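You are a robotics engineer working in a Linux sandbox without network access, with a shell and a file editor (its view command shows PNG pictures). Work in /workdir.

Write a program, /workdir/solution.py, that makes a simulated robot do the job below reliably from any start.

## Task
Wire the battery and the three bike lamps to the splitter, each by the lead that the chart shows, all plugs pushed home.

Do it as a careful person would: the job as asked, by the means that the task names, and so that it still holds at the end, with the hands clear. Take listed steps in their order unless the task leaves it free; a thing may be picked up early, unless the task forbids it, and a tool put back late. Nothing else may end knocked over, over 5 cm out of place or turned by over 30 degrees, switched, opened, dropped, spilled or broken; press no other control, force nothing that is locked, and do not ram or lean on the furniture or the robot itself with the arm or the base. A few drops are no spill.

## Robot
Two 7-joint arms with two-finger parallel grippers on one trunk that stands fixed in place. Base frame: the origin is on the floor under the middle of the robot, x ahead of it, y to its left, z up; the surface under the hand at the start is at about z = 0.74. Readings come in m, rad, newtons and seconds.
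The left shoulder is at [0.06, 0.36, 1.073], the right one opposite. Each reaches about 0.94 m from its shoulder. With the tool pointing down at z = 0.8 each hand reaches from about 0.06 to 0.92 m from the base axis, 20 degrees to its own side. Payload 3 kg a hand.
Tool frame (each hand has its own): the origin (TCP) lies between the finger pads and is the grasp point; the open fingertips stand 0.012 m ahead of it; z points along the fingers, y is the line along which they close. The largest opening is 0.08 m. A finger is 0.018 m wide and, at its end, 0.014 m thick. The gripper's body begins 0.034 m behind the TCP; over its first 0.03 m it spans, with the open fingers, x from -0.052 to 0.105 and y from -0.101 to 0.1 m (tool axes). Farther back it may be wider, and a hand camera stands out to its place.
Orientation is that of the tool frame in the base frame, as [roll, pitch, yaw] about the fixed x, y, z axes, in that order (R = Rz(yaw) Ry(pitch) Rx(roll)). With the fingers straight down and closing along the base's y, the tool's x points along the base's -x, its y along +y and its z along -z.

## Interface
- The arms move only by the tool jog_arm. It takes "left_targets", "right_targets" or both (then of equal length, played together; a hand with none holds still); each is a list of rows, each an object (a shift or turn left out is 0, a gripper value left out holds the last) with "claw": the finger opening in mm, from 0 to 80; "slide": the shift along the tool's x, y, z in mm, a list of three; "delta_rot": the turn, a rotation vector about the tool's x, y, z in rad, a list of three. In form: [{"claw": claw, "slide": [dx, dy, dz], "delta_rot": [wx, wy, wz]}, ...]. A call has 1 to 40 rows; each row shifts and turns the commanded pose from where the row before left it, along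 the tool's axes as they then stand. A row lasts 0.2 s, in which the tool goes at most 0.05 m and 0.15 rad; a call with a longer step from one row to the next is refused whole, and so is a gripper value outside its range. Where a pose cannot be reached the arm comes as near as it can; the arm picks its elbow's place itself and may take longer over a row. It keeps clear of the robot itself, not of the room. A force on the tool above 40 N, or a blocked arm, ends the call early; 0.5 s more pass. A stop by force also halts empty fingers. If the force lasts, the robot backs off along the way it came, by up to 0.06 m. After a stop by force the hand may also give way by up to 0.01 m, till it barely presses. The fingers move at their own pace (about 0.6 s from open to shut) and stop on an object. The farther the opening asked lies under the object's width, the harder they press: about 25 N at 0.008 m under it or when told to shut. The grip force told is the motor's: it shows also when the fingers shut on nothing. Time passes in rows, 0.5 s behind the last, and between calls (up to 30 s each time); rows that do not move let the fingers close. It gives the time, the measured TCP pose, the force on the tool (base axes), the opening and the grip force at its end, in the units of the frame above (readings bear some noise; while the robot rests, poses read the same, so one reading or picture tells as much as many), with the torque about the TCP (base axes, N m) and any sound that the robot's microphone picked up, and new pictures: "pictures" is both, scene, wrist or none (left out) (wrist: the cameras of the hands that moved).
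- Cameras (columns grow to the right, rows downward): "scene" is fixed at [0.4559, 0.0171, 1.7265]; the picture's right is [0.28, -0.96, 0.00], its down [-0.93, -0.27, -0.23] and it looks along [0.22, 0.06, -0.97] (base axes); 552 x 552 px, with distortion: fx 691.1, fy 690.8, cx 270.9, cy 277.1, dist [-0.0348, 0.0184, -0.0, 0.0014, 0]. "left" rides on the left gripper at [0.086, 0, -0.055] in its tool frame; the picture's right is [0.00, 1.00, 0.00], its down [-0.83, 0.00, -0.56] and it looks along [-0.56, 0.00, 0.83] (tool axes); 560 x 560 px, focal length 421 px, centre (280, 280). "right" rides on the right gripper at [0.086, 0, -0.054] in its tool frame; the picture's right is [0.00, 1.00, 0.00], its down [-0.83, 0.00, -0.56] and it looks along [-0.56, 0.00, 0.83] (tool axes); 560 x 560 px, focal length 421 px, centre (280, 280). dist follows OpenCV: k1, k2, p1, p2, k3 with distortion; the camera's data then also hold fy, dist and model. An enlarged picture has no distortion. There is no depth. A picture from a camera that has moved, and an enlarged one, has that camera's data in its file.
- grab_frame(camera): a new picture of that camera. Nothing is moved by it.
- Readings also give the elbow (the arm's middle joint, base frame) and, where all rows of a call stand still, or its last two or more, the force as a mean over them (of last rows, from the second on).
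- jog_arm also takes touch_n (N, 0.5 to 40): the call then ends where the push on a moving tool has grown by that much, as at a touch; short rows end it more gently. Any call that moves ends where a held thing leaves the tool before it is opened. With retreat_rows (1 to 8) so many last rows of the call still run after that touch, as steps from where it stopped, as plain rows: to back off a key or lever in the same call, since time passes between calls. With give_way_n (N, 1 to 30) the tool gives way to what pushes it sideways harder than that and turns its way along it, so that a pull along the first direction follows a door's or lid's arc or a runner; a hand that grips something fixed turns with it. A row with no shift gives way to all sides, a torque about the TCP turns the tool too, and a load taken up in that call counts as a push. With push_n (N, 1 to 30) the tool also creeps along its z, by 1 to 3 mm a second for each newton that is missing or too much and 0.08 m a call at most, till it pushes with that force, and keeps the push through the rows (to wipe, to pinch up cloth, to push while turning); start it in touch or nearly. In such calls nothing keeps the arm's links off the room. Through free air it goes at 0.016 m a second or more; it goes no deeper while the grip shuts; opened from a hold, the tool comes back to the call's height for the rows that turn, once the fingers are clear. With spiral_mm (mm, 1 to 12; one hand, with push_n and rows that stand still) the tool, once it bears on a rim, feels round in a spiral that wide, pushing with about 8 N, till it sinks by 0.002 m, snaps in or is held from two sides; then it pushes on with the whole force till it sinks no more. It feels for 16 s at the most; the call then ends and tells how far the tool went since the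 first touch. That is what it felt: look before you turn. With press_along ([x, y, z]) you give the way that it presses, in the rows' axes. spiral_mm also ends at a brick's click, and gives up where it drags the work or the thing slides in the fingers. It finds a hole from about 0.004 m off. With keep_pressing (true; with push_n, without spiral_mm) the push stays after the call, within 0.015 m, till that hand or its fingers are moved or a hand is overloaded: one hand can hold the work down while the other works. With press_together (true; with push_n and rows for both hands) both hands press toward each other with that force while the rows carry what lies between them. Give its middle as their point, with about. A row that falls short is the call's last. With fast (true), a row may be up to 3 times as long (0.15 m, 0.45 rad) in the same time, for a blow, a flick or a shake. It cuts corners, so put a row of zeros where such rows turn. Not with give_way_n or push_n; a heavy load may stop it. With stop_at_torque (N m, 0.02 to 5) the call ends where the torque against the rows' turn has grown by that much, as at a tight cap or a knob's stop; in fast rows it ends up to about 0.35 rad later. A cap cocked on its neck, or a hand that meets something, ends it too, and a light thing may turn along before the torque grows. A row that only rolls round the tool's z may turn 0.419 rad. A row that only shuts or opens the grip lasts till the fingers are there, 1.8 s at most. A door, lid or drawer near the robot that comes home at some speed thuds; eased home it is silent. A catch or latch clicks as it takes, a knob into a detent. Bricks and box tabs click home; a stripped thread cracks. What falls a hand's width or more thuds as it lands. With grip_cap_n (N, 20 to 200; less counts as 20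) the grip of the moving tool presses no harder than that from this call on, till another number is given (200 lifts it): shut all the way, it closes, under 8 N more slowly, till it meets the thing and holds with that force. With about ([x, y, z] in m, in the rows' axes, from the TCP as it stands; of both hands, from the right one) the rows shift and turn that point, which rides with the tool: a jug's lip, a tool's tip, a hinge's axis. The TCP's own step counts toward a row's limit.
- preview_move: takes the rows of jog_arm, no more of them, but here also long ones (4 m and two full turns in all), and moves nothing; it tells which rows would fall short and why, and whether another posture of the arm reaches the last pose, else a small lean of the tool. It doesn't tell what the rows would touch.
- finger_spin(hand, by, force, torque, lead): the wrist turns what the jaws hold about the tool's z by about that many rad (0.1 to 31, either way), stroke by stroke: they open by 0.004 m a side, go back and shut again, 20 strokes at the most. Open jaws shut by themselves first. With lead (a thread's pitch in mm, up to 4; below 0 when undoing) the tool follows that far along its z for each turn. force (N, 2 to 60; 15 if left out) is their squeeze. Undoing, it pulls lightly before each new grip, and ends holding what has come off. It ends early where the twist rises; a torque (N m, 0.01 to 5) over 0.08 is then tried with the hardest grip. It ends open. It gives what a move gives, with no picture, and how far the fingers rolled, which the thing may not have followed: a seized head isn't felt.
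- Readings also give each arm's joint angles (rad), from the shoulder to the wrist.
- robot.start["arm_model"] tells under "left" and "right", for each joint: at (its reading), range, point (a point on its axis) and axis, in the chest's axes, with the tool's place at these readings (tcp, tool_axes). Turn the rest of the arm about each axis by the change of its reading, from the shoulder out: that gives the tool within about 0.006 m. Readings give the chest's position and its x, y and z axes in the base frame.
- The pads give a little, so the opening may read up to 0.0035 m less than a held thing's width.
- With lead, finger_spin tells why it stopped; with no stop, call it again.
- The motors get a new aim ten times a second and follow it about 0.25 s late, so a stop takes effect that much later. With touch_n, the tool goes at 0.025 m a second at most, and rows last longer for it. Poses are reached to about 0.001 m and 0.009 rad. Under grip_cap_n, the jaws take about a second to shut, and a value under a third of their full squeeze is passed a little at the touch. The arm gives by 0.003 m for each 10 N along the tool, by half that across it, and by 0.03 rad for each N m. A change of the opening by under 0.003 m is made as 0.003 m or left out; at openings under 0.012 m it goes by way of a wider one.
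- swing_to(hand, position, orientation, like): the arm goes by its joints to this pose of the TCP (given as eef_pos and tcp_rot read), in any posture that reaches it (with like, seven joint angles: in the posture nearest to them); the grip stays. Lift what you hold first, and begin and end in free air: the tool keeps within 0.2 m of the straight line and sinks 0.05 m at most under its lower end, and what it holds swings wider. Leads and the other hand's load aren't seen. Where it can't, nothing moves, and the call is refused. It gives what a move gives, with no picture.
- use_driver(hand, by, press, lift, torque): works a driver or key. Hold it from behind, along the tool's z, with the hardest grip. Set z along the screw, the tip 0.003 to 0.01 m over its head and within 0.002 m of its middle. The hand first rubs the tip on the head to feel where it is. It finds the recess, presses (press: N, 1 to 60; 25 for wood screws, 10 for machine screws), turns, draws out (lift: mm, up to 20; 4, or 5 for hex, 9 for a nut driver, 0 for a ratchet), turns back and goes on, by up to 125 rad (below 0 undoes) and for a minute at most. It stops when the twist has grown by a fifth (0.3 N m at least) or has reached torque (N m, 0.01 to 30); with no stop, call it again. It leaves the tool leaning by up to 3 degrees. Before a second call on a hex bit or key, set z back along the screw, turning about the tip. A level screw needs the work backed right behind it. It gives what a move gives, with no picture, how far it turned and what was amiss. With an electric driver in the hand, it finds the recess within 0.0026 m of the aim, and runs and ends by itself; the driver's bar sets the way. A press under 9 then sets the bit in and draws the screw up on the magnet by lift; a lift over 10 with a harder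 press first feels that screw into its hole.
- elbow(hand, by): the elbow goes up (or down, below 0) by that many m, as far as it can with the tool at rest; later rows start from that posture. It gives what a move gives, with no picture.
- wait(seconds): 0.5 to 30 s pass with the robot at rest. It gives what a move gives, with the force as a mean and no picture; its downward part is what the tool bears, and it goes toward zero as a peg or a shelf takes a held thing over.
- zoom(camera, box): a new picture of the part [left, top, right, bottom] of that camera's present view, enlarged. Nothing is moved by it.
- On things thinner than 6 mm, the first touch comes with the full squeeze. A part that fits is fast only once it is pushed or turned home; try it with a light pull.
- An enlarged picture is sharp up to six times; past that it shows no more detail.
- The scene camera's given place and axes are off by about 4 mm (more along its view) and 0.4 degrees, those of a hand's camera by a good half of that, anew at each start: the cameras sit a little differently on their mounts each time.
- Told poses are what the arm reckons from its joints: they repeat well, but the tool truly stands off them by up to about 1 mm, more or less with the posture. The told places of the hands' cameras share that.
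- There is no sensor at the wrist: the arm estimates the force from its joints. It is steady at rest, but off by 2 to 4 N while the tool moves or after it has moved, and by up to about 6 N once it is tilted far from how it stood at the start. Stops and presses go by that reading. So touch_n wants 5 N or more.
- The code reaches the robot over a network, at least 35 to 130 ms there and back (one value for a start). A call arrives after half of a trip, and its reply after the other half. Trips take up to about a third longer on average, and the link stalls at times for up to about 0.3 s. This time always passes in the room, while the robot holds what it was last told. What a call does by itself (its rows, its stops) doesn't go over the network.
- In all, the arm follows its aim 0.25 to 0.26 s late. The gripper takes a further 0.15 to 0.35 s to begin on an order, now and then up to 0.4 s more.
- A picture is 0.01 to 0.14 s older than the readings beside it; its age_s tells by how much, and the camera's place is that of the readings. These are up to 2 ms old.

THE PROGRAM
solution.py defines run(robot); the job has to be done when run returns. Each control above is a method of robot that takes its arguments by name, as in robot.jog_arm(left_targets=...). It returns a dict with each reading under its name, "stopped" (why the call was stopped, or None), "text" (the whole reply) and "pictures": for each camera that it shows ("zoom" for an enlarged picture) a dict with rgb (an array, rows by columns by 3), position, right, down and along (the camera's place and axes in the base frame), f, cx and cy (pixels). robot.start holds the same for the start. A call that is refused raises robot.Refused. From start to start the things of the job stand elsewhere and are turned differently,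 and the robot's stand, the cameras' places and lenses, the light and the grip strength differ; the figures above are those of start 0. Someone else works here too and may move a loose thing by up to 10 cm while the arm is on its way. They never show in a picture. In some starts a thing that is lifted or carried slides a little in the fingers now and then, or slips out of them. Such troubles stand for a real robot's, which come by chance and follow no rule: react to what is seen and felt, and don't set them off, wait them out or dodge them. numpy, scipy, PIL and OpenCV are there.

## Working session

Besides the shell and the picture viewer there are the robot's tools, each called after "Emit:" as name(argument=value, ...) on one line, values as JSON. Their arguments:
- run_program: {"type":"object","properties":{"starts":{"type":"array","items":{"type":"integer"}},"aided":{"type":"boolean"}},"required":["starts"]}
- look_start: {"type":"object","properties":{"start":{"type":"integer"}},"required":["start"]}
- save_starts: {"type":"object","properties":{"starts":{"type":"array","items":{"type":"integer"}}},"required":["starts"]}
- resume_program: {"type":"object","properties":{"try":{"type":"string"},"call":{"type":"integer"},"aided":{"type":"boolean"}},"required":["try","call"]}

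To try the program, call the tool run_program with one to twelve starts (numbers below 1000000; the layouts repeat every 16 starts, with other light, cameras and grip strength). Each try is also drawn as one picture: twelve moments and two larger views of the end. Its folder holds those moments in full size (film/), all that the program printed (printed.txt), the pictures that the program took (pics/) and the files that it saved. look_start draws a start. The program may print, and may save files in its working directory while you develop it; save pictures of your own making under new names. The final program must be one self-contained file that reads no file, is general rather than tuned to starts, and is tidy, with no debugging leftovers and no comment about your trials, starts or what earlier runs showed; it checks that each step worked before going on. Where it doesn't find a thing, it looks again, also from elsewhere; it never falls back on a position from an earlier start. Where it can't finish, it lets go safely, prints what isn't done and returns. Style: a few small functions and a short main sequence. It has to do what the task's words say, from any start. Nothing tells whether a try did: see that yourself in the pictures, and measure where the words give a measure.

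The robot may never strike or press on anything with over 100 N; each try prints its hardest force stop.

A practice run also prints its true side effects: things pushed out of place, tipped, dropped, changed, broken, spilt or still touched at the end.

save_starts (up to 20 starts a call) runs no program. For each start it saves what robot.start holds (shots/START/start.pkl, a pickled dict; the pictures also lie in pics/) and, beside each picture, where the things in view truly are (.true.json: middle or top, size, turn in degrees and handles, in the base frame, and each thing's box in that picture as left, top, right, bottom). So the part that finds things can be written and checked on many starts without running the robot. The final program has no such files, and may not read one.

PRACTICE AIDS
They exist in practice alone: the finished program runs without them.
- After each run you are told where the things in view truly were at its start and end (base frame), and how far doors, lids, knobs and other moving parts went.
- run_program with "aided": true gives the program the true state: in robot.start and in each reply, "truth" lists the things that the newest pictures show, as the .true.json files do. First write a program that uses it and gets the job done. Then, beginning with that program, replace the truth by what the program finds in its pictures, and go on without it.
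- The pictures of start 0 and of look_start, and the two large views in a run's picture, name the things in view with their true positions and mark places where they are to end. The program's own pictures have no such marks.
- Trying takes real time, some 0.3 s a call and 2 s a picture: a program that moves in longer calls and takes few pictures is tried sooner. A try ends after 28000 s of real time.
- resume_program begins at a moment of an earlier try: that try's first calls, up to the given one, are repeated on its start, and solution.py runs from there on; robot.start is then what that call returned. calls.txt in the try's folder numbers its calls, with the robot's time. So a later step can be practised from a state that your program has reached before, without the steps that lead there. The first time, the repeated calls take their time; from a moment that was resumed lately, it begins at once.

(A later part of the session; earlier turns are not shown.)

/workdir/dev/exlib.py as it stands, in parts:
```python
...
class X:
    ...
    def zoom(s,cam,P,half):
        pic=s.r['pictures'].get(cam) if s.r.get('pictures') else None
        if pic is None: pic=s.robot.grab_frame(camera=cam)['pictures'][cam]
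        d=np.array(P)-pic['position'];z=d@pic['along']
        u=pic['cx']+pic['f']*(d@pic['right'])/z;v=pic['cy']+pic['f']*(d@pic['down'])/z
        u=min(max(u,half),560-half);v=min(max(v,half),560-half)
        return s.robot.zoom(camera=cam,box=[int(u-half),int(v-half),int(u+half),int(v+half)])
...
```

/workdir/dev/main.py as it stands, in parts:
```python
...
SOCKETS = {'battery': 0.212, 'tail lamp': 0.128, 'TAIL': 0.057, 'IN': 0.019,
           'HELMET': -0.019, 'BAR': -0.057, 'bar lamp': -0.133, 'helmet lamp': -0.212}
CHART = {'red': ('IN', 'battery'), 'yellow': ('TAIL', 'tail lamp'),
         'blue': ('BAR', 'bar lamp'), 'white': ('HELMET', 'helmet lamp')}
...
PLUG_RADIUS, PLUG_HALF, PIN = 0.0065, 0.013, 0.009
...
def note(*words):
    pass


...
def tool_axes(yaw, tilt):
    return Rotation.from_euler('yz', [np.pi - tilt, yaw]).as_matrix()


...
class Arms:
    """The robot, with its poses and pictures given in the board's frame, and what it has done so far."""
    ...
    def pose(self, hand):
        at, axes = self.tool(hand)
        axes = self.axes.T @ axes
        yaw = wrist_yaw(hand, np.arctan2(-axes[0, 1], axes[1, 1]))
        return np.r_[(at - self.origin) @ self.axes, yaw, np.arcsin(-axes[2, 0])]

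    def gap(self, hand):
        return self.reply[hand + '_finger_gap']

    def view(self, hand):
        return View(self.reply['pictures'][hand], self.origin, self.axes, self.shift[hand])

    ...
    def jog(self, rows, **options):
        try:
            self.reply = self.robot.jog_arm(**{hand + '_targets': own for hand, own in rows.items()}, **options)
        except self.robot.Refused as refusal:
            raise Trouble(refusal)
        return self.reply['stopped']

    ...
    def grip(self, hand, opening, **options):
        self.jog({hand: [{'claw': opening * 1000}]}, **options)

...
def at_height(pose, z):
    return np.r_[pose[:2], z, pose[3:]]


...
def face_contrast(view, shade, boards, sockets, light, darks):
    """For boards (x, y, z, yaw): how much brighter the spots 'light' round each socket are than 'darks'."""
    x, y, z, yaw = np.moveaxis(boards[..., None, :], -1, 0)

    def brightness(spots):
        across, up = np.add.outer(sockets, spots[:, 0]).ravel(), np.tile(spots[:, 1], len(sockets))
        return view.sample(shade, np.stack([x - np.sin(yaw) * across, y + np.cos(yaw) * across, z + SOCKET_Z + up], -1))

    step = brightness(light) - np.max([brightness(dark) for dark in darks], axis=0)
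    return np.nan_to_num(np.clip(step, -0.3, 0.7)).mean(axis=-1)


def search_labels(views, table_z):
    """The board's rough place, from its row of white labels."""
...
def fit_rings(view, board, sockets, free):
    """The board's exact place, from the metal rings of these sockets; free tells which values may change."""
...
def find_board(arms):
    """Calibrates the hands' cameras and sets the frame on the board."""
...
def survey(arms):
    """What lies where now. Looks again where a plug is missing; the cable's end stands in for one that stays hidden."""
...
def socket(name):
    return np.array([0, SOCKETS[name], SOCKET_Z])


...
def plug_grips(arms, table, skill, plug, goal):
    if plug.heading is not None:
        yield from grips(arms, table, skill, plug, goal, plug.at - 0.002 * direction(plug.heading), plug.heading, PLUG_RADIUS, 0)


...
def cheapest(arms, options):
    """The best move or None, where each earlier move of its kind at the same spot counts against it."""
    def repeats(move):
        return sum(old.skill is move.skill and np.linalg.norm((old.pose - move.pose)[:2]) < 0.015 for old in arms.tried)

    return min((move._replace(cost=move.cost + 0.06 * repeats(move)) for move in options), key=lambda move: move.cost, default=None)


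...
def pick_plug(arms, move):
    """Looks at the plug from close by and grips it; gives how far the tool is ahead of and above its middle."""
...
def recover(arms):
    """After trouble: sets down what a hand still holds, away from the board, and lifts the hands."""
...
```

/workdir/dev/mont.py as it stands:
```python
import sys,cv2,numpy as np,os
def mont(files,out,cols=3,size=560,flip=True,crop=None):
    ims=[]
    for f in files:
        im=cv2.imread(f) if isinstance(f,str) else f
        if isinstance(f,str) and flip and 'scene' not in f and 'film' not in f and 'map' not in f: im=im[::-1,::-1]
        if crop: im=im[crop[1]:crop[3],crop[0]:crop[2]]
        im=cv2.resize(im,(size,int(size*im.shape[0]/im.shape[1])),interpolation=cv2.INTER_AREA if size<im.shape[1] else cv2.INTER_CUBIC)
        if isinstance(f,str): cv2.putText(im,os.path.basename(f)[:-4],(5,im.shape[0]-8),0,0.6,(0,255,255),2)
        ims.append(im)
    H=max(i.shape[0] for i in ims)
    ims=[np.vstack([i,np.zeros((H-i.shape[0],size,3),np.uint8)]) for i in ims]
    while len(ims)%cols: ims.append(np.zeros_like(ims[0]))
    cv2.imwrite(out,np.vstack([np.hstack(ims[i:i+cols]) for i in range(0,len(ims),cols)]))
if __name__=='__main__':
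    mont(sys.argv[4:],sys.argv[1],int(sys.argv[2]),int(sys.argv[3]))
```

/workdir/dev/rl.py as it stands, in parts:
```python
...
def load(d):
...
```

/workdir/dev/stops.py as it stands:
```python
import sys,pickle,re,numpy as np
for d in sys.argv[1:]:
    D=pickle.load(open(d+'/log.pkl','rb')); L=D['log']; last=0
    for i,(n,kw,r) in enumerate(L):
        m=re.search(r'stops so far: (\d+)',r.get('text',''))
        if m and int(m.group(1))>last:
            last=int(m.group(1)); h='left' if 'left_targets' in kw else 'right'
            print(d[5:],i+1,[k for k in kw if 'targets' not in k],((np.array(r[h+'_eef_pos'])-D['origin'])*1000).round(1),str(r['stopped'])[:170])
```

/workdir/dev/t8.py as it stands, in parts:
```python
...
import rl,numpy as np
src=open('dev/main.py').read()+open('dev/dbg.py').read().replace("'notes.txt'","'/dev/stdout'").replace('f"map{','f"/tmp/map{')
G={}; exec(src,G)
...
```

```bash
cd /workdir && cat > dev/sum.sh <<'EOF'
#!/bin/bash
for d in "$@"; do echo "== $d $(grep -o 'move [a-z_]*' $d/notes.txt | sort | uniq -c | awk '{printf "%s:%s ", $3,$1}')"; grep -E 'trouble|look again|cover|\?\)|Traceback|pushed 30|pushed.*False' $d/notes.txt | cut -c1-170; done
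EOF
chmod +x dev/sum.sh; dev/sum.sh runs/007*; python3 dev/stops.py runs/007* | cut -c1-90; grep -E 'ring|pushed' runs/007_start3/notes.txt | cut -c1-90; grep -h 'move' runs/007_start1/notes.txt | cut -c1-90
```

```text
== runs/007_start0 carry_cable:3 carry_plug:5 plug_in:9 rake:6 
[281s #111] pushed 24 [  9.7  -0.2   0.2   5.2 -35. ] False stopped in row 3 (right hand): it sank and bears again, or is held fro
[292s #112] pushed 30 [ 16.2  -0.2  -2.3   8.6 -54. ] True stopped in row 3 (right hand): it sank and bears again, or is held fro
[350s #139] trouble the fingers came down on something
== runs/007_start1 carry_cable:4 carry_plug:5 plug_in:9 rake:7 
[192s #78] trouble stopped in row 6 (right hand): the force on the tool passed its limit at 40 N (the readings are from after the stop); the commanded pose is now the mea
[222s #90] trouble the grip missed
[433s #173] pushed 24 [  9.2   0.1   1.3  -9.  -35. ] False stopped in row 3 (right hand): it sank and bears again, or is held fro
[441s #174] pushed 30 [  9.8   0.2   1.5 -16.2 -63. ] False stopped in row 3 (right hand): it sank and bears again, or is held fro
[443s #175] trouble the white plug did not go into helmet lamp
== runs/007_start2 carry_cable:4 carry_plug:5 plug_in:8 rake:4 
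== runs/007_start3 carry_cable:4 carry_plug:6 plug_in:8 rake:9 
[218s #85] trouble stopped in row 6 (right hand): the force on the tool passed its limit at 40 N (the readings are from after the stop); the commanded pose is now the mea
007_start0 82 ['touch_n'] [-19.8 100.3  15.3] stopped in row 12 (left hand): the force on 
007_start1 78 ['pictures'] [ -96.  -210.6   13.4] stopped in row 6 (right hand): the force
007_start1 90 ['pictures'] [-112.   131.6   12.4] stopped in row 1 (left hand): the force 
007_start1 160 ['pictures'] [-229.2 -143.8   11.9] stopped in row 1 (right hand): the forc
007_start3 85 ['pictures'] [-109.7  -89.1   14.2] stopped in row 6 (right hand): the force
[327s #131] ring BAR [ 0.6 -0.6] 0.5542
[331s #133] pushed 24 [ 13.4   0.9   0.7  -2.7 -21. ] True stopped in row 3 (left hand): i
[349s #141] ring bar lamp [1.2 0.5] 0.5849
[354s #143] pushed 24 [ 13.5  -0.   -0.5   4.9 -19. ] True stopped in row 3 (right hand): 
[397s #161] ring TAIL [ 1.2 -0.6] 0.5542
[402s #163] pushed 24 [ 13.6   0.1   0.4  -2.7 -28. ] True stopped in row 3 (left hand): i
[421s #171] ring tail lamp [1.2 0. ] 0.5542
[431s #173] pushed 24 [ 12.4   0.7   0.1 -31.7 -30. ] True stopped in row 3 (left hand): i
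[451s #181] ring IN [0.6 0. ] 0.4958
[456s #183] pushed 24 [ 13.9   0.6  -0.1  -0.6 -21. ] True stopped in row 3 (left hand): i
[473s #191] ring battery [1.2 0. ] 0.5542
[483s #193] pushed 24 [ 13.6   0.3  -0.6 -26.6 -30. ] True stopped in row 3 (left hand): i
[505s #201] ring HELMET [1.2 0. ] 0.5542
[510s #203] pushed 24 [ 13.6   0.3  -0.7  -5.6 -21. ] True stopped in row 3 (left hand): i
[528s #211] ring helmet lamp [1.1 0.1] 0.6144
[534s #213] pushed 24 [ 13.7   0.2  -0.4   2.  -26. ] True stopped in row 3 (right hand): 
[6s #3] move carry_plug R c=-0.22 y(-187,-223,-90) at(-187,-221,-90) to(-232,-212)
[26s #12] move carry_plug L c=-0.22 y(-183,183,93) at(-183,181,93) to(-232,197)
[47s #21] move carry_plug L c=-0.15 w(-115,141,97) at(-114,139,97) to(-195,197)
[67s #30] move carry_cable R c=-0.04 w(-80,-186,-69) at(-102,-133,-47) to(-195,-197)
[88s #40] move rake R c=0.00 r(-66,-160,-87) at(-44,-152,0) to(-110,-141)
[101s #44] move carry_plug L c=-0.08 r(-124,-150,-109) at(-123,-148,-109) to(-159,-197)
[122s #53] move rake L c=0.00 r(-62,191,73) at(-42,183,0) to(-110,171)
[134s #57] move carry_plug L c=-0.08 r(-120,199,92) at(-120,197,92) to(-159,197)
[154s #66] move rake L c=0.21 b(-21,175,90) at(-20,52,0) to(-110,48)
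[168s #71] move rake R c=0.12 b(-20,-213,-68) at(-20,-173,0) to(-110,-161)
[182s #75] move rake R c=0.07 b(-90,-222,-62) at(-71,-215,0) to(-110,-200)
[197s #81] move rake L c=0.11 b(-53,155,55) at(-56,123,0) to(-110,115)
[211s #85] move carry_cable L c=0.07 b(-98,168,68) at(-112,131,68) to(-122,197)
[227s #93] move rake L c=0.07 b(-97,169,69) at(-78,161,0) to(-110,150)
[239s #97] move plug_in L c=-0.04 b(-122,175,86) at(-122,173,86) to(0,-57)
[264s #107] move plug_in R c=-0.04 b(-110,-226,-51) at(-111,-224,-51) to(0,-133)
[288s #117] move plug_in L c=-0.04 r(-159,-204,-97) at(-159,-202,-97) to(0,19)
[313s #127] move plug_in L c=-0.04 r(-160,206,61) at(-161,204,61) to(0,212)
[342s #137] move plug_in R c=-0.03 w(-200,196,109) at(-200,194,109) to(0,-19)
[367s #147] move carry_cable L c=0.22 w(-203,-207,-78) at(-207,-21,-140) to(-150,-200)
[390s #156] move carry_cable R c=0.12 w(-216,-222,-84) at(-230,-143,-82) to(-150,-200)
[412s #166] move plug_in R c=-0.03 w(-126,-179,-40) at(-128,-178,-30) to(0,-212)
[453s #181] move plug_in R c=-0.04 w(-148,-223,-34) at(-150,-222,-34) to(0,-212)
[474s #191] move plug_in L c=-0.04 y(-156,-188,-105) at(-155,-186,-105) to(0,57)
[500s #201] move plug_in L c=-0.04 y(-237,206,62) at(-238,204,62) to(0,128)
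```

```bash
cd /workdir && sed -n '/^\[33[0-9]s/,/^\[36[0-9]s/p' runs/007_start0/notes.txt | cut -c1-150; grep -E 'map 1[6-9]|map 2' runs/007_start1/notes.txt | cut -c1-150; grep -B3 trouble runs/007_start3/notes.txt | cut -c1-100; python3 dev/mont.py /tmp/m.png 3 500 runs/007_start1/map{09,10,11,14,16,18,19,20,21}.png runs/007_start0/map{16,17,18}.png
```

```text
[333s #130] ring IN [0.  0.6] 0.4375
[338s #132] pushed 24 [ 15.5   0.   -0.5   3.  -25. ] True stopped in row 3 (left hand): it sank and bears again, or is held from
[343s #135] map 17 r(-164,202,71) y(-236,-200,-92) y(-236,203,97) w(-200,-209,-89) w(-196,198,84)
[343s #135] move plug_in L c=0.08 r(-164,202,71) at(-165,200,61) to(0,212)
[347s #136] hover [ 0.6 -0.2] -0.6221 0.9534
[350s #139] above 0.0108
[350s #139] trouble the fingers came down on something
[355s #142] map 18 r(-164,202,70) y(-236,-200,-92) y(-236,203,98) w(-199,-209,-84) w(-199,198,86)
[355s #142] move plug_in L c=0.02 r(-164,202,70) at(-165,200,70) to(0,212)
[358s #143] hover [0.6 0.5] 0.1106 0.9496
[362s #145] above -0.0001
[47s #21] map 2 r(-72,-160,-92) r(-54,243,87) y(-229,-206,-94) y(-233,199,91) b(-18,-229,-90) b(-21,175,90) w(-63,-260,-83) w(-115,141,97)
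[288s #117] map 16 r(-159,-204,-97) r(-159,199,93) y(-229,-206,-94) y(-232,199,90) w(-202,-198,-101) w(-200,193,111)
[313s #127] map 17 r(-160,206,61) y(-229,-205,-95) y(-232,200,90) w(-202,-199,-103) w(-200,196,111)
[342s #137] map 18 y(-229,-206,-94) y(-232,200,90) w(-202,-200,-103) w(-200,196,109)
[367s #147] map 19 y(-230,-206,-90) y(-232,199,90) w(-203,-207,-78)
[390s #156] map 20 y(-231,-205,-90) y(-233,199,90) w(-216,-222,-84)
[412s #166] map 21 y(-157,-186,-101) y(-240,161,155) w(-126,-179,-40)
[453s #181] map 22 y(-158,-188,-104) y(-241,161,155) w(-148,-223,-34)
[474s #191] map 23 y(-156,-188,-105) y(-240,162,154)
[500s #201] map 24 y(-237,206,62)
[524s #211] map 25 
[210s #82] map 12 r(-198,-206,-97) r(-196,199,90) y(-123,-157,-101) y(-163,235,114) b(-126,-238,-82)
[210s #82] move rake R c=0.06 y(-123,-157,-101) at(-92,-92,0) to(-110,-86)
[216s #84] above 0.0015
[218s #85] trouble stopped in row 6 (right hand): the force on the tool passed its limit at 40 N (th
```

View /tmp/m.png

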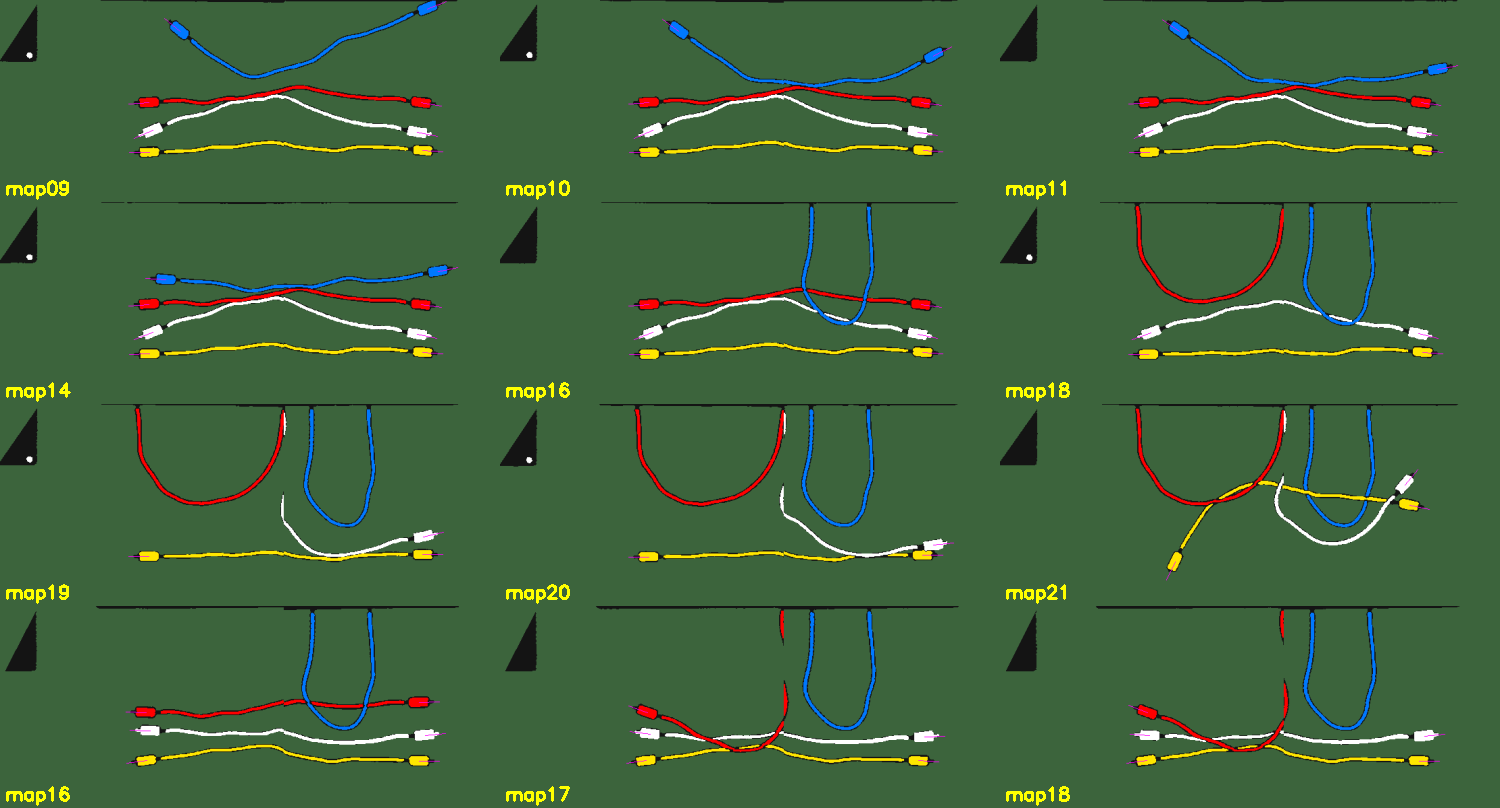

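```bash
cd /workdir && python3 - <<'EOF'
s=open('dev/main.py').read()
s=s.replace("return np.nan_to_num(np.clip(step, -0.3, 0.7)).mean(axis=-1)\n\n\ndef search_labels","return np.nan_to_num(0.7 * np.tanh(np.maximum(step, -0.3) / 0.7)).mean(axis=-1)\n\n\ndef search_labels")
open('dev/main.py','w').write(s)
EOF
cat > dev/e_ins.py <<'EOF'

def run(robot):
    arms = Arms(robot)
    find_board(arms)
    table = survey(arms)
    name = 'helmet lamp'
    move = cheapest(arms, [m for c in CHART for m in plug_grips(arms, table, plug_in, table.plugs[c][0], socket(name))])
    note('move', move)
    hand = move.hand
    ready = np.r_[move.goal + pick_plug(arms, move) - (PLUG_HALF + PIN + 0.003, 0, 0), 0, 0]
    start, back = arms.pose(hand), np.array([0.018, 0, 0, 0, 0])
    arms.move({hand: [at_height(start, 0.1), ready + (-0.03, 0, 0.05, 0, 0), ready - back]}, step=0.025, look=True)
    offset, score = fit_rings(arms.view(hand), np.zeros(4), [SOCKETS[name]], (0, 0.3, 0.3, 0))
    note('ring', name, offset[1:3] * 1000, score)
    ready[:3] += offset[:3]
    for tilt, dy, dz in ((0, 0, 0), (0.025, 0, 0), (-0.025, 0, 0), (0.05, 0, 0), (0, 0, 1), (0, 0, -1), (0.025, 0, 1), (0.025, 0, -1), (0.025, 1, 0), (0, 0, 0)):
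        p = ready + (0, dy / 1000, dz / 1000 - 0.015 * tilt, 0, tilt)
        arms.move({hand: [p]}, step=0.01)
        arms.jog({hand: [{}] * 3})
        f0 = np.array(arms.reply[hand + '_force'])
        ax = tool_axes(0, tilt)
        prof = []
        for k in range(16):
            d = np.array([4.0 if k == 0 else 1.0, 0, 0]) @ ax
            st = arms.jog({hand: [{'slide': d.tolist()}, {}, {}]})
            f = np.array(arms.reply[hand + '_force']) - f0
            e = (arms.pose(hand) - p) * 1000
            snap = 'snap' in arms.reply['text']
            prof.append(f"{e[0]:.1f}:{-f[0]:.0f}/{f[1]:.0f}/{f[2]:.0f}" + ('S' if snap else '') + ('!' if st else ''))
            if snap or st or -f[0] > 30: break
        note('trial', tilt, dy, dz, ' '.join(prof), 'end', e)
        arms.jog({hand: [{'slide': (np.array([-2.0, 0, 0]) @ ax).tolist()}] * 12})
        arms.move({hand: [ready - back]}, step=0.01)
        robot.zoom(camera=hand, box=[190, 310, 370, 520])
    recover(arms)
EOF
cat dev/main.py dev/e_ins.py dev/dbg.py > solution.py
```

```text
(no output)
```

Emit:
run_program(starts=[1,15], aided=true)

```text
start 1: the program ran to its end; ended at 247 s after 194 calls; force stops 0; side effects: none; picture: runs/008_start1/film.png
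truly, at the start (base frame, m): blue lead middle [0.642, 0.003, 0.743]; blue plug middle [0.64, 0.205, 0.746], turned 0.0 degrees; blue plug middle [0.643, -0.199, 0.746], turned -180.0 degrees; red lead middle [0.597, 0.072, 0.743]; red plug middle [0.607, 0.273, 0.746], turned -2.0 degrees; red plug middle [0.59, -0.13, 0.746], turned 179.0 degrees; white lead middle [0.572, -0.029, 0.743]; white plug middle [0.547, 0.171, 0.746], turned 7.0 degrees; white plug middle [0.598, -0.229, 0.746], turned -172.0 degrees; yellow lead middle [0.477, 0.007, 0.743]; yellow plug middle [0.477, 0.209, 0.746], turned 0.0 degrees; yellow plug middle [0.476, -0.195, 0.746], turned 180.0 degrees; pedal platform middle [0.677, 0.46, 0.81], turned -90.0 degrees; spindle nut middle [0.594, 0.49, 0.763], turned -90.0 degrees; wiring chart middle [0.856, 0.087, 0.873], turned -88.0 degrees
truly, at the end (base frame, m): blue lead middle [0.642, 0.003, 0.743]; blue plug middle [0.64, 0.205, 0.746], turned 0.0 degrees; blue plug middle [0.643, -0.199, 0.746], turned -180.0 degrees; red lead middle [0.597, 0.072, 0.743]; red plug middle [0.607, 0.273, 0.746], turned -2.0 degrees; red plug middle [0.59, -0.13, 0.746], turned 179.0 degrees; white lead middle [0.572, -0.029, 0.743]; white plug middle [0.547, 0.171, 0.746], turned 7.0 degrees; white plug middle [0.598, -0.229, 0.746], turned -172.0 degrees; yellow lead middle [0.431, -0.054, 0.743]; yellow plug middle [0.477, 0.129, 0.747], turned -21.0 degrees; yellow plug middle [0.513, -0.189, 0.747], turned -105.0 degrees; spindle nut middle [0.594, 0.49, 0.763], turned -90.0 degrees; pedal platform middle [0.677, 0.46, 0.81], turned -90.0 degrees; orange t-shirt middle [0.577, -0.578, 0.742], its own corners (two of the hem, then the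 upper outer ends) [[0.808, -0.745, 0.742], [0.808, -0.412, 0.742], [0.462, -0.326, 0.743], [0.462, -0.83, 0.743]], the middle of its top edge [0.374, -0.578, 0.742], 100% lying open; wiring chart middle [0.856, 0.087, 0.873], turned -88.0 degrees

start 15: the program ran to its end; ended at 272 s after 217 calls; force stops 0; side effects: none; picture: runs/008_start15/film.png
truly, at the start (base frame, m): blue lead middle [0.602, -0.127, 0.743]; blue plug middle [0.605, 0.075, 0.746], turned -1.0 degrees; blue plug middle [0.598, -0.328, 0.746], turned 179.0 degrees; red lead middle [0.564, -0.015, 0.743]; red plug middle [0.56, 0.187, 0.746], turned 3.0 degrees; red plug middle [0.568, -0.217, 0.746], turned -179.0 degrees; white lead middle [0.542, -0.127, 0.743]; white plug middle [0.53, 0.074, 0.746], turned 10.0 degrees; white plug middle [0.537, -0.328, 0.746], turned 178.0 degrees; yellow lead middle [0.488, -0.112, 0.743]; yellow plug middle [0.507, 0.089, 0.746], turned -5.0 degrees; yellow plug middle [0.469, -0.313, 0.746], turned 175.0 degrees; pedal platform middle [0.677, 0.36, 0.81], turned -90.0 degrees; spindle nut middle [0.594, 0.39, 0.763], turned -90.0 degrees; wiring chart middle [0.844, -0.133, 0.873], turned -92.0 degrees
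truly, at the end (base frame, m): blue lead middle [0.602, -0.127, 0.743]; blue plug middle [0.605, 0.075, 0.746], turned -1.0 degrees; blue plug middle [0.598, -0.328, 0.746], turned 179.0 degrees; red lead middle [0.564, -0.015, 0.743]; red plug middle [0.56, 0.187, 0.746], turned 3.0 degrees; red plug middle [0.568, -0.217, 0.746], turned -179.0 degrees; white lead middle [0.542, -0.127, 0.743]; white plug middle [0.529, 0.074, 0.747], turned 10.0 degrees; white plug middle [0.536, -0.328, 0.747], turned 178.0 degrees; yellow lead middle [0.44, -0.145, 0.743]; yellow plug middle [0.501, 0.035, 0.747], turned -25.0 degrees; yellow plug middle [0.509, -0.288, 0.746], turned -111.0 degrees; spindle nut middle [0.594, 0.39, 0.763], turned -90.0 degrees; pedal platform middle [0.677, 0.36, 0.81], turned -90.0 degrees; wiring chart middle [0.844, -0.133, 0.873], turned -92.0 degrees; orange t-shirt middle [0.577, -0.678, 0.742], its own corners (two of the hem, then the upper outer ends) [[0.809, -0.844, 0.742], [0.809, -0.511, 0.742], [0.462, -0.425, 0.743], [0.462, -0.93, 0.743]], the middle of its top edge [0.374, -0.678, 0.742], 100% lying open
```

```bash
cd /workdir && grep -hE 'trial|ring|Trace|Error' runs/008*/notes.txt | cut -d']' -f2- | cut -c1-300
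```

```text
 ring helmet lamp [ 1.1 -0.8] 0.3893
 trial 0 0 0 3.1:2/-2/1 4.0:3/-2/1 4.4:4/-2/1 4.8:5/-3/2 5.0:8/-4/4 6.3:8/-3/3 6.4:9/-3/4 7.2:11/-4/4 7.5:12/-4/4 7.9:14/-3/5 11.5:8/-3/3S end [11.5 -0.   0.1  3.3 -3. ]
 trial 0.0250 0 0 3.0:2/1/0 4.1:5/-0/-0 4.6:6/-1/2 4.8:7/-1/2 6.1:9/-2/2 7.0:12/-1/3 7.2:13/-1/4 7.5:14/-1/4 7.9:15/-2/4 11.3:7/-1/3S end [ 11.3   0.2   0.6  -3.  -11. ]
 trial -0.0250 0 0 3.2:2/1/0 4.0:3/0/0 4.5:4/0/1 5.2:5/-0/1 6.1:6/-0/2 6.6:9/-0/3 7.0:11/0/3 7.2:12/0/3 8.1:14/-0/4 10.8:7/-1/2S end [10.8 -0.1  0.3 -2.9 -3. ]
 trial 0.0500 0 0 3.5:4/-2/4 4.1:5/-3/4 4.9:7/-2/4 5.0:9/-2/5 5.9:7/-2/3 5.9:7/-2/3 6.6:10/-2/3 7.2:13/-3/5 7.4:14/-3/6 7.7:17/-2/6 9.9:14/-2/5 10.0:16/-2/6 11.7:13/-1/5S end [ 11.7  -0.   -0.5  -1.7 -13. ]
 trial 0 0 1 3.0:0/3/0 4.2:3/1/2 4.6:4/0/2 5.4:5/1/2 5.5:7/0/3 6.8:8/0/3 6.8:8/0/3 7.3:10/-1/3 7.9:12/1/4 8.4:14/0/5 11.6:8/1/2S end [11.6  0.1 -0.7 -0.7 -9. ]
 trial 0 0 -1 3.1:3/-3/2 3.9:3/-2/1 4.4:4/-2/1 5.0:5/-2/1 5.7:8/-4/2 5.8:10/-4/3 6.8:8/-2/2 7.5:11/-4/4 8.0:13/-5/3 8.4:15/-4/5 8.5:16/-4/4 9.4:17/-4/4 10.1:18/-4/5 10.2:19/-4/4 11.0:20/-5/4 11.7:20/-5/4 end [ 11.7  -0.   -1.8   2.3 -19. ]
 trial 0.0250 0 1 3.8:-1/0/-2 5.0:-1/1/-1 6.1:-2/1/-1 6.1:3/2/-0 6.1:6/2/1 7.3:5/1/-2 7.3:4/1/-2 8.1:5/2/-5 8.7:5/1/-4 10.0:7/3/-4 10.2:8/3/-6 10.7:10/1/-5 11.1:12/2/-3 11.2:13/2/-3 11.6:16/1/-2 11.7:18/1/-2 end [ 11.7  -0.   -2.9  -3.8 -13. ]
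 trial 0.0250 0 -1 4.4:0/-1/0 4.9:-0/-0/0 6.3:1/-0/-1 7.0:3/-1/-1 7.9:3/-1/-1 8.3:4/-1/-1 9.0:4/-1/-1 10.0:5/-1/-1 10.2:7/0/-0 10.4:8/-2/0 10.7:10/-1/0 11.6:13/-2/1 11.9:14/-2/2 11.9:15/-2/2 15.7:9/-2/0S end [15.7 -0.1 -0.5  2.2 -1. ]
 trial 0.0250 1 0 3.8:1/-2/-0 4.6:-0/-0/0 5.1:0/-1/0 6.5:-1/-1/-1 7.1:0/-4/-2 7.9:4/-4/-1 8.4:5/-5/-0 8.7:5/-5/-0 9.4:7/-4/0 10.4:7/-4/1 10.8:10/-5/2 11.1:10/-5/2 11.6:13/-4/2 11.8:15/-6/2 15.4:8/-6/0S end [15.4 -0.7 -1.  -4.9 -8. ]
 trial 0 0 0 3.9:0/1/-0 4.8:-1/1/-0 5.6:-1/1/0 6.6:-1/4/-7 7.5:2/1/-1 8.1:3/0/-2 8.5:3/1/-2 9.3:5/1/-2 9.6:6/1/-1 11.1:8/0/-2 11.1:8/0/-2 11.6:9/-0/-1 11.8:10/-0/-1 12.6:12/-2/1 15.2:7/-1/-0S end [15.2 -0.  -1.  -1.8 -5. ]
 ring helmet lamp [ 0.6 -0.8] 0.4194
 trial 0 0 0 3.7:1/1/-1 4.0:2/1/-1 4.7:2/0/-0 5.6:5/0/0 5.9:6/0/1 5.9:7/0/1 7.4:8/0/1 7.9:12/0/2 7.9:13/-0/2 8.2:15/0/3 8.5:18/-0/4 8.9:20/0/5 11.3:17/1/2 12.9:14/2/2S end [ 12.9  -0.5  -1.    6.8 -10. ]
 trial 0.0250 0 0 3.7:1/2/-0 4.7:1/1/-1 5.1:3/-1/-1 5.3:4/-0/-1 6.1:5/-0/-1 6.4:8/-2/0 6.5:8/-1/0 7.4:9/-0/0 7.9:13/-2/2 8.4:16/-1/3 8.5:16/-1/3 8.8:19/-1/5 8.9:20/-1/5 9.2:23/-2/6 10.4:24/-0/5 10.9:24/-1/4 end [ 10.9  -0.3  -1.2   2.5 -13. ]
 trial -0.0250 0 0 3.6:1/1/-0 4.9:-1/1/-1 5.6:-1/2/-1 6.7:-0/3/-0 6.8:0/4/-1 7.9:2/4/1 8.3:4/4/-0 8.8:6/4/2 9.9:7/2/1 9.9:7/2/1 10.4:10/2/2 10.9:12/2/2 11.2:14/2/3 14.6:8/4/1S end [14.6 -0.4 -0.6 -2.4  0. ]
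 trial 0.0500 0 0 4.1:1/-2/-1 4.8:1/-2/-2 5.3:1/-2/-1 6.4:2/-3/-3 6.9:3/-3/-2 7.5:4/-2/-3 7.9:4/-2/-2 8.8:6/-2/-2 9.2:9/-2/-0 9.3:10/-2/-0 9.7:12/-3/1 9.8:13/-3/1 10.2:17/-3/2 10.6:19/-3/3 10.7:20/-3/3 11.6:20/-3/2 end [ 11.6  -0.3  -1.1   2.9 -12. ]
 trial 0 0 1 3.4:-1/-2/1 4.2:-1/-2/0 5.6:-1/-2/1 6.6:-1/-2/1 7.2:1/-1/0 7.7:3/-3/0 8.4:4/-3/1 8.5:4/-3/1 9.5:6/-4/2 10.4:6/-3/3 10.8:7/-4/4 11.2:8/-3/3 11.7:9/-3/4 12.5:12/-3/5 12.7:13/-3/5 16.1:7/-3/1S end [16.1 -0.1 -1.  -5.4 -5. ]
 trial 0 0 -1 4.0:-0/-1/0 4.5:0/1/-1 6.0:-1/1/-2 6.9:-2/1/-1 7.8:-0/-0/-0 7.8:-0/-0/-0 9.0:2/0/-0 9.0:2/0/-0 9.7:5/0/0 11.0:5/0/1 11.0:5/0/1 11.7:8/-0/2 12.2:9/1/3 12.2:10/0/4 16.1:5/0/1S end [16.1 -0.1  0.5 -2.4 -2. ]
 trial 0.0250 0 1 4.1:-0/0/0 5.1:1/-1/-1 6.4:-0/-1/-0 7.2:0/0/-1 7.7:0/0/-1 8.1:1/-1/-2 8.5:4/-2/-4 9.5:5/-2/-4 10.0:7/-3/-3 10.1:8/-3/-3 11.2:9/-2/-3 11.6:10/-1/-2 12.1:12/-3/-2 12.6:14/-2/-2 12.7:16/-2/-1 16.7:6/-3/-3S end [16.7 -0.1 -0.7  2.8 -6. ]
 trial 0.0250 0 -1 3.4:0/1/-2 4.9:-0/1/-2 5.6:-1/2/-2 7.0:-2/1/-1 7.0:-1/-0/-1 7.7:3/-1/1 8.4:3/-0/1 9.1:4/-1/2 10.1:5/-0/3 10.1:8/-1/4 11.5:8/-2/3 11.5:8/-2/3 12.0:11/-2/3 12.2:13/-2/4 12.5:15/-1/4 13.1:18/-2/6 end [13.1 -0.3  0.4  2.8 -9. ]
 trial 0.0250 1 0 3.7:-0/1/-0 4.4:0/0/1 5.8:1/-1/2 6.7:1/-1/1 7.3:2/-3/0 7.9:1/-3/-0 8.8:4/-4/0 9.2:5/-4/1 9.5:6/-4/1 10.2:8/-5/2 11.2:7/-4/1 11.7:9/-3/1 12.3:11/-3/2 12.4:12/-3/2 12.9:16/-3/3 13.1:17/-3/4 end [13.1 -1.3 -0.5 -0.5 -9. ]
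 trial 0 0 0 3.9:1/2/-0 5.4:1/2/-1 6.7:2/2/-1 7.0:2/2/-1 8.3:2/1/-1 8.9:4/0/0 9.3:4/0/0 9.4:4/0/-1 10.4:7/1/2 10.6:9/0/3 11.7:8/1/3 12.1:10/0/4 12.2:11/1/4 12.9:14/-0/5 13.2:15/-0/5 16.6:9/1/3S end [ 16.6  -0.4  -0.4   1.6 -12. ]
```

```bash
cd /workdir && python3 - <<'EOF'
s=open('dev/e_ins.py').read()
s=s.replace("    start, back =","""    for cap in (40, 60, 200, 50):
        arms.grip(hand, 0.02)
        arms.grip(hand, 0, grip_cap_n=cap)
        arms.jog({hand: [{}] * 3})
        note('cap', cap, arms.reply[hand + '_grasp_force'], arms.gap(hand), arms.reply['t'])
    start, back =""")
s=s.replace("((0, 0, 0), (0.025, 0, 0), (-0.025, 0, 0), (0.05, 0, 0), (0, 0, 1), (0, 0, -1), (0.025, 0, 1), (0.025, 0, -1), (0.025, 1, 0), (0, 0, 0))","((0, 0, 0), (0.05, 0, 0), (0, 0, -1), (0.025, 1, -1), (-0.03, 0, 0))").replace("range(16)","range(20)")
open('dev/e_ins.py','w').write(s)
EOF
cat dev/main.py dev/e_ins.py dev/dbg.py > solution.py; python3 - <<'EOF'
import pickle,glob
for d in sorted(glob.glob('/workdir/runs/007*')):
    L=pickle.load(open(d+'/log.pkl','rb'))['log']
    print(d[-12:],[ (r['left_grasp_force'] if 'left_targets' in kw else r['right_grasp_force']) for n,kw,r in L if 'push_n' in kw])
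EOF
```

```text
s/007_start0 [25.3, 25.1, 24.8, 25.0, 24.6, 24.6, 24.6, 25.2, 25.0]
s/007_start1 [28.9, 28.9, 28.9, 28.8, 28.9, 28.9, 29.0, 28.9, 29.3, 28.6]
s/007_start2 [28.5, 28.6, 28.4, 27.9, 27.5, 28.5, 28.4, 28.1]
s/007_start3 [27.1, 26.7, 26.9, 26.3, 26.8, 27.3, 27.5, 27.0]
```

Emit:
run_program(starts=[1], aided=true)

```text
start 1: the program ran to its end; ended at 173 s after 132 calls; force stops 0; side effects: none; picture: runs/009_start1/film.png
truly, at the start (base frame, m): blue lead middle [0.642, 0.003, 0.743]; blue plug middle [0.64, 0.205, 0.746], turned 0.0 degrees; blue plug middle [0.643, -0.199, 0.746], turned -180.0 degrees; red lead middle [0.597, 0.072, 0.743]; red plug middle [0.607, 0.273, 0.746], turned -2.0 degrees; red plug middle [0.59, -0.13, 0.746], turned 179.0 degrees; white lead middle [0.572, -0.029, 0.743]; white plug middle [0.547, 0.171, 0.746], turned 7.0 degrees; white plug middle [0.598, -0.229, 0.746], turned -172.0 degrees; yellow lead middle [0.477, 0.007, 0.743]; yellow plug middle [0.477, 0.209, 0.746], turned 0.0 degrees; yellow plug middle [0.476, -0.195, 0.746], turned 180.0 degrees; pedal platform middle [0.677, 0.46, 0.81], turned -90.0 degrees; spindle nut middle [0.594, 0.49, 0.763], turned -90.0 degrees; wiring chart middle [0.856, 0.087, 0.873], turned -88.0 degrees
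truly, at the end (base frame, m): blue lead middle [0.642, 0.003, 0.743]; blue plug middle [0.64, 0.205, 0.746], turned 0.0 degrees; blue plug middle [0.643, -0.199, 0.746], turned -180.0 degrees; red lead middle [0.597, 0.072, 0.743]; red plug middle [0.607, 0.273, 0.746], turned -2.0 degrees; red plug middle [0.59, -0.13, 0.746], turned 179.0 degrees; white lead middle [0.572, -0.029, 0.743]; white plug middle [0.547, 0.171, 0.746], turned 7.0 degrees; white plug middle [0.598, -0.229, 0.746], turned -172.0 degrees; yellow lead middle [0.428, -0.053, 0.743]; yellow plug middle [0.476, 0.13, 0.747], turned -21.0 degrees; yellow plug middle [0.508, -0.189, 0.746], turned -106.0 degrees; spindle nut middle [0.594, 0.49, 0.763], turned -90.0 degrees; pedal platform middle [0.677, 0.46, 0.81], turned -90.0 degrees; orange t-shirt middle [0.577, -0.578, 0.742], its own corners (two of the hem, then the upper outer ends) [[0.808, -0.745, 0.742], [0.808, -0.412, 0.742], [0.462, -0.326, 0.743], [0.462, -0.83, 0.743]], the middle of its top edge [0.374, -0.578, 0.742], 100% lying open; wiring chart middle [0.856, 0.087, 0.873], turned -88.0 degrees
```

```bash
cd /workdir && grep -hE 'trial|cap|Trace|Error' runs/009*/notes.txt | cut -d']' -f2- | cut -c1-300
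```

```text
 cap 40 29.5000 0.0118 20.8000
 cap 60 28.5000 0.0118 24.6000
 cap 200 28.9000 0.0118 28.5000
 cap 50 29.1000 0.0118 32.1000
 trial 0 0 0 3.4:4/2/3 3.8:6/1/4 4.5:8/1/5 4.8:10/1/6 6.1:10/1/6 6.6:9/1/5 6.8:13/0/8 6.9:14/0/8 7.6:15/-1/8 11.5:10/-0/4S end [11.5  0.1  0.1  4.7 -4. ]
 trial 0.0500 0 0 3.3:4/-0/-0 4.0:6/-0/1 4.4:7/-0/1 4.5:8/-0/2 5.8:6/-1/1 6.3:9/-2/2 6.3:10/-2/3 6.6:12/-2/4 6.9:13/-2/4 7.2:15/-2/5 10.0:14/-2/4 10.1:14/-1/4 11.5:12/-1/2S end [ 11.5  -0.1  -0.4   6.6 -12. ]
 trial 0 0 -1 3.7:2/-1/1 4.5:4/-2/2 4.7:5/-2/2 5.1:5/-1/3 5.4:8/-3/4 6.5:7/-1/4 7.0:9/-2/4 7.0:12/-3/5 7.3:14/-4/5 7.6:16/-3/4 7.9:17/-4/4 8.7:18/-3/4 9.2:19/-4/2 9.6:20/-4/3 10.6:21/-3/2 11.3:21/-3/2 11.5:22/-2/2 13.5:22/-2/1 13.5:24/-2/2 15.2:22/-2/1 end [ 15.2   0.   -3.6   4.7 -16. ]
 trial 0.0250 1 -1 3.9:1/1/-2 5.3:1/0/-2 6.1:0/1/-1 6.7:1/1/-0 8.1:1/-0/-2 9.4:1/0/-2 9.4:1/0/-2 10.8:1/1/-0 11.0:3/-2/-3 11.2:4/-1/-4 12.3:5/-1/-4 13.1:7/-2/-5 13.2:9/-1/-5 14.6:10/-3/-4 14.8:12/-3/-4 15.3:13/-2/-3 15.7:15/-4/-1 16.0:18/-3/-1 16.1:18/-3/-1 16.6:20/-4/-0 end [16.6 -0.7 -1.5 -2.4 -4.
 trial -0.0300 0 0 4.0:-1/1/0 4.6:0/2/0 6.2:0/1/0 7.7:1/0/1 7.7:1/-0/1 9.0:1/1/0 9.7:1/1/-0 11.2:-0/0/-1 11.6:1/1/-2 12.2:3/-0/-2 12.7:4/-1/-1 13.4:5/1/-1 13.6:6/1/-0 14.6:7/-1/0 15.2:10/0/1 15.4:11/0/2 15.6:16/-1/3 15.6:16/-1/3 15.7:21/-2/4 15.7:23/-1/5 end [15.7  0.1 -2.  -1.4 -1. ]
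```

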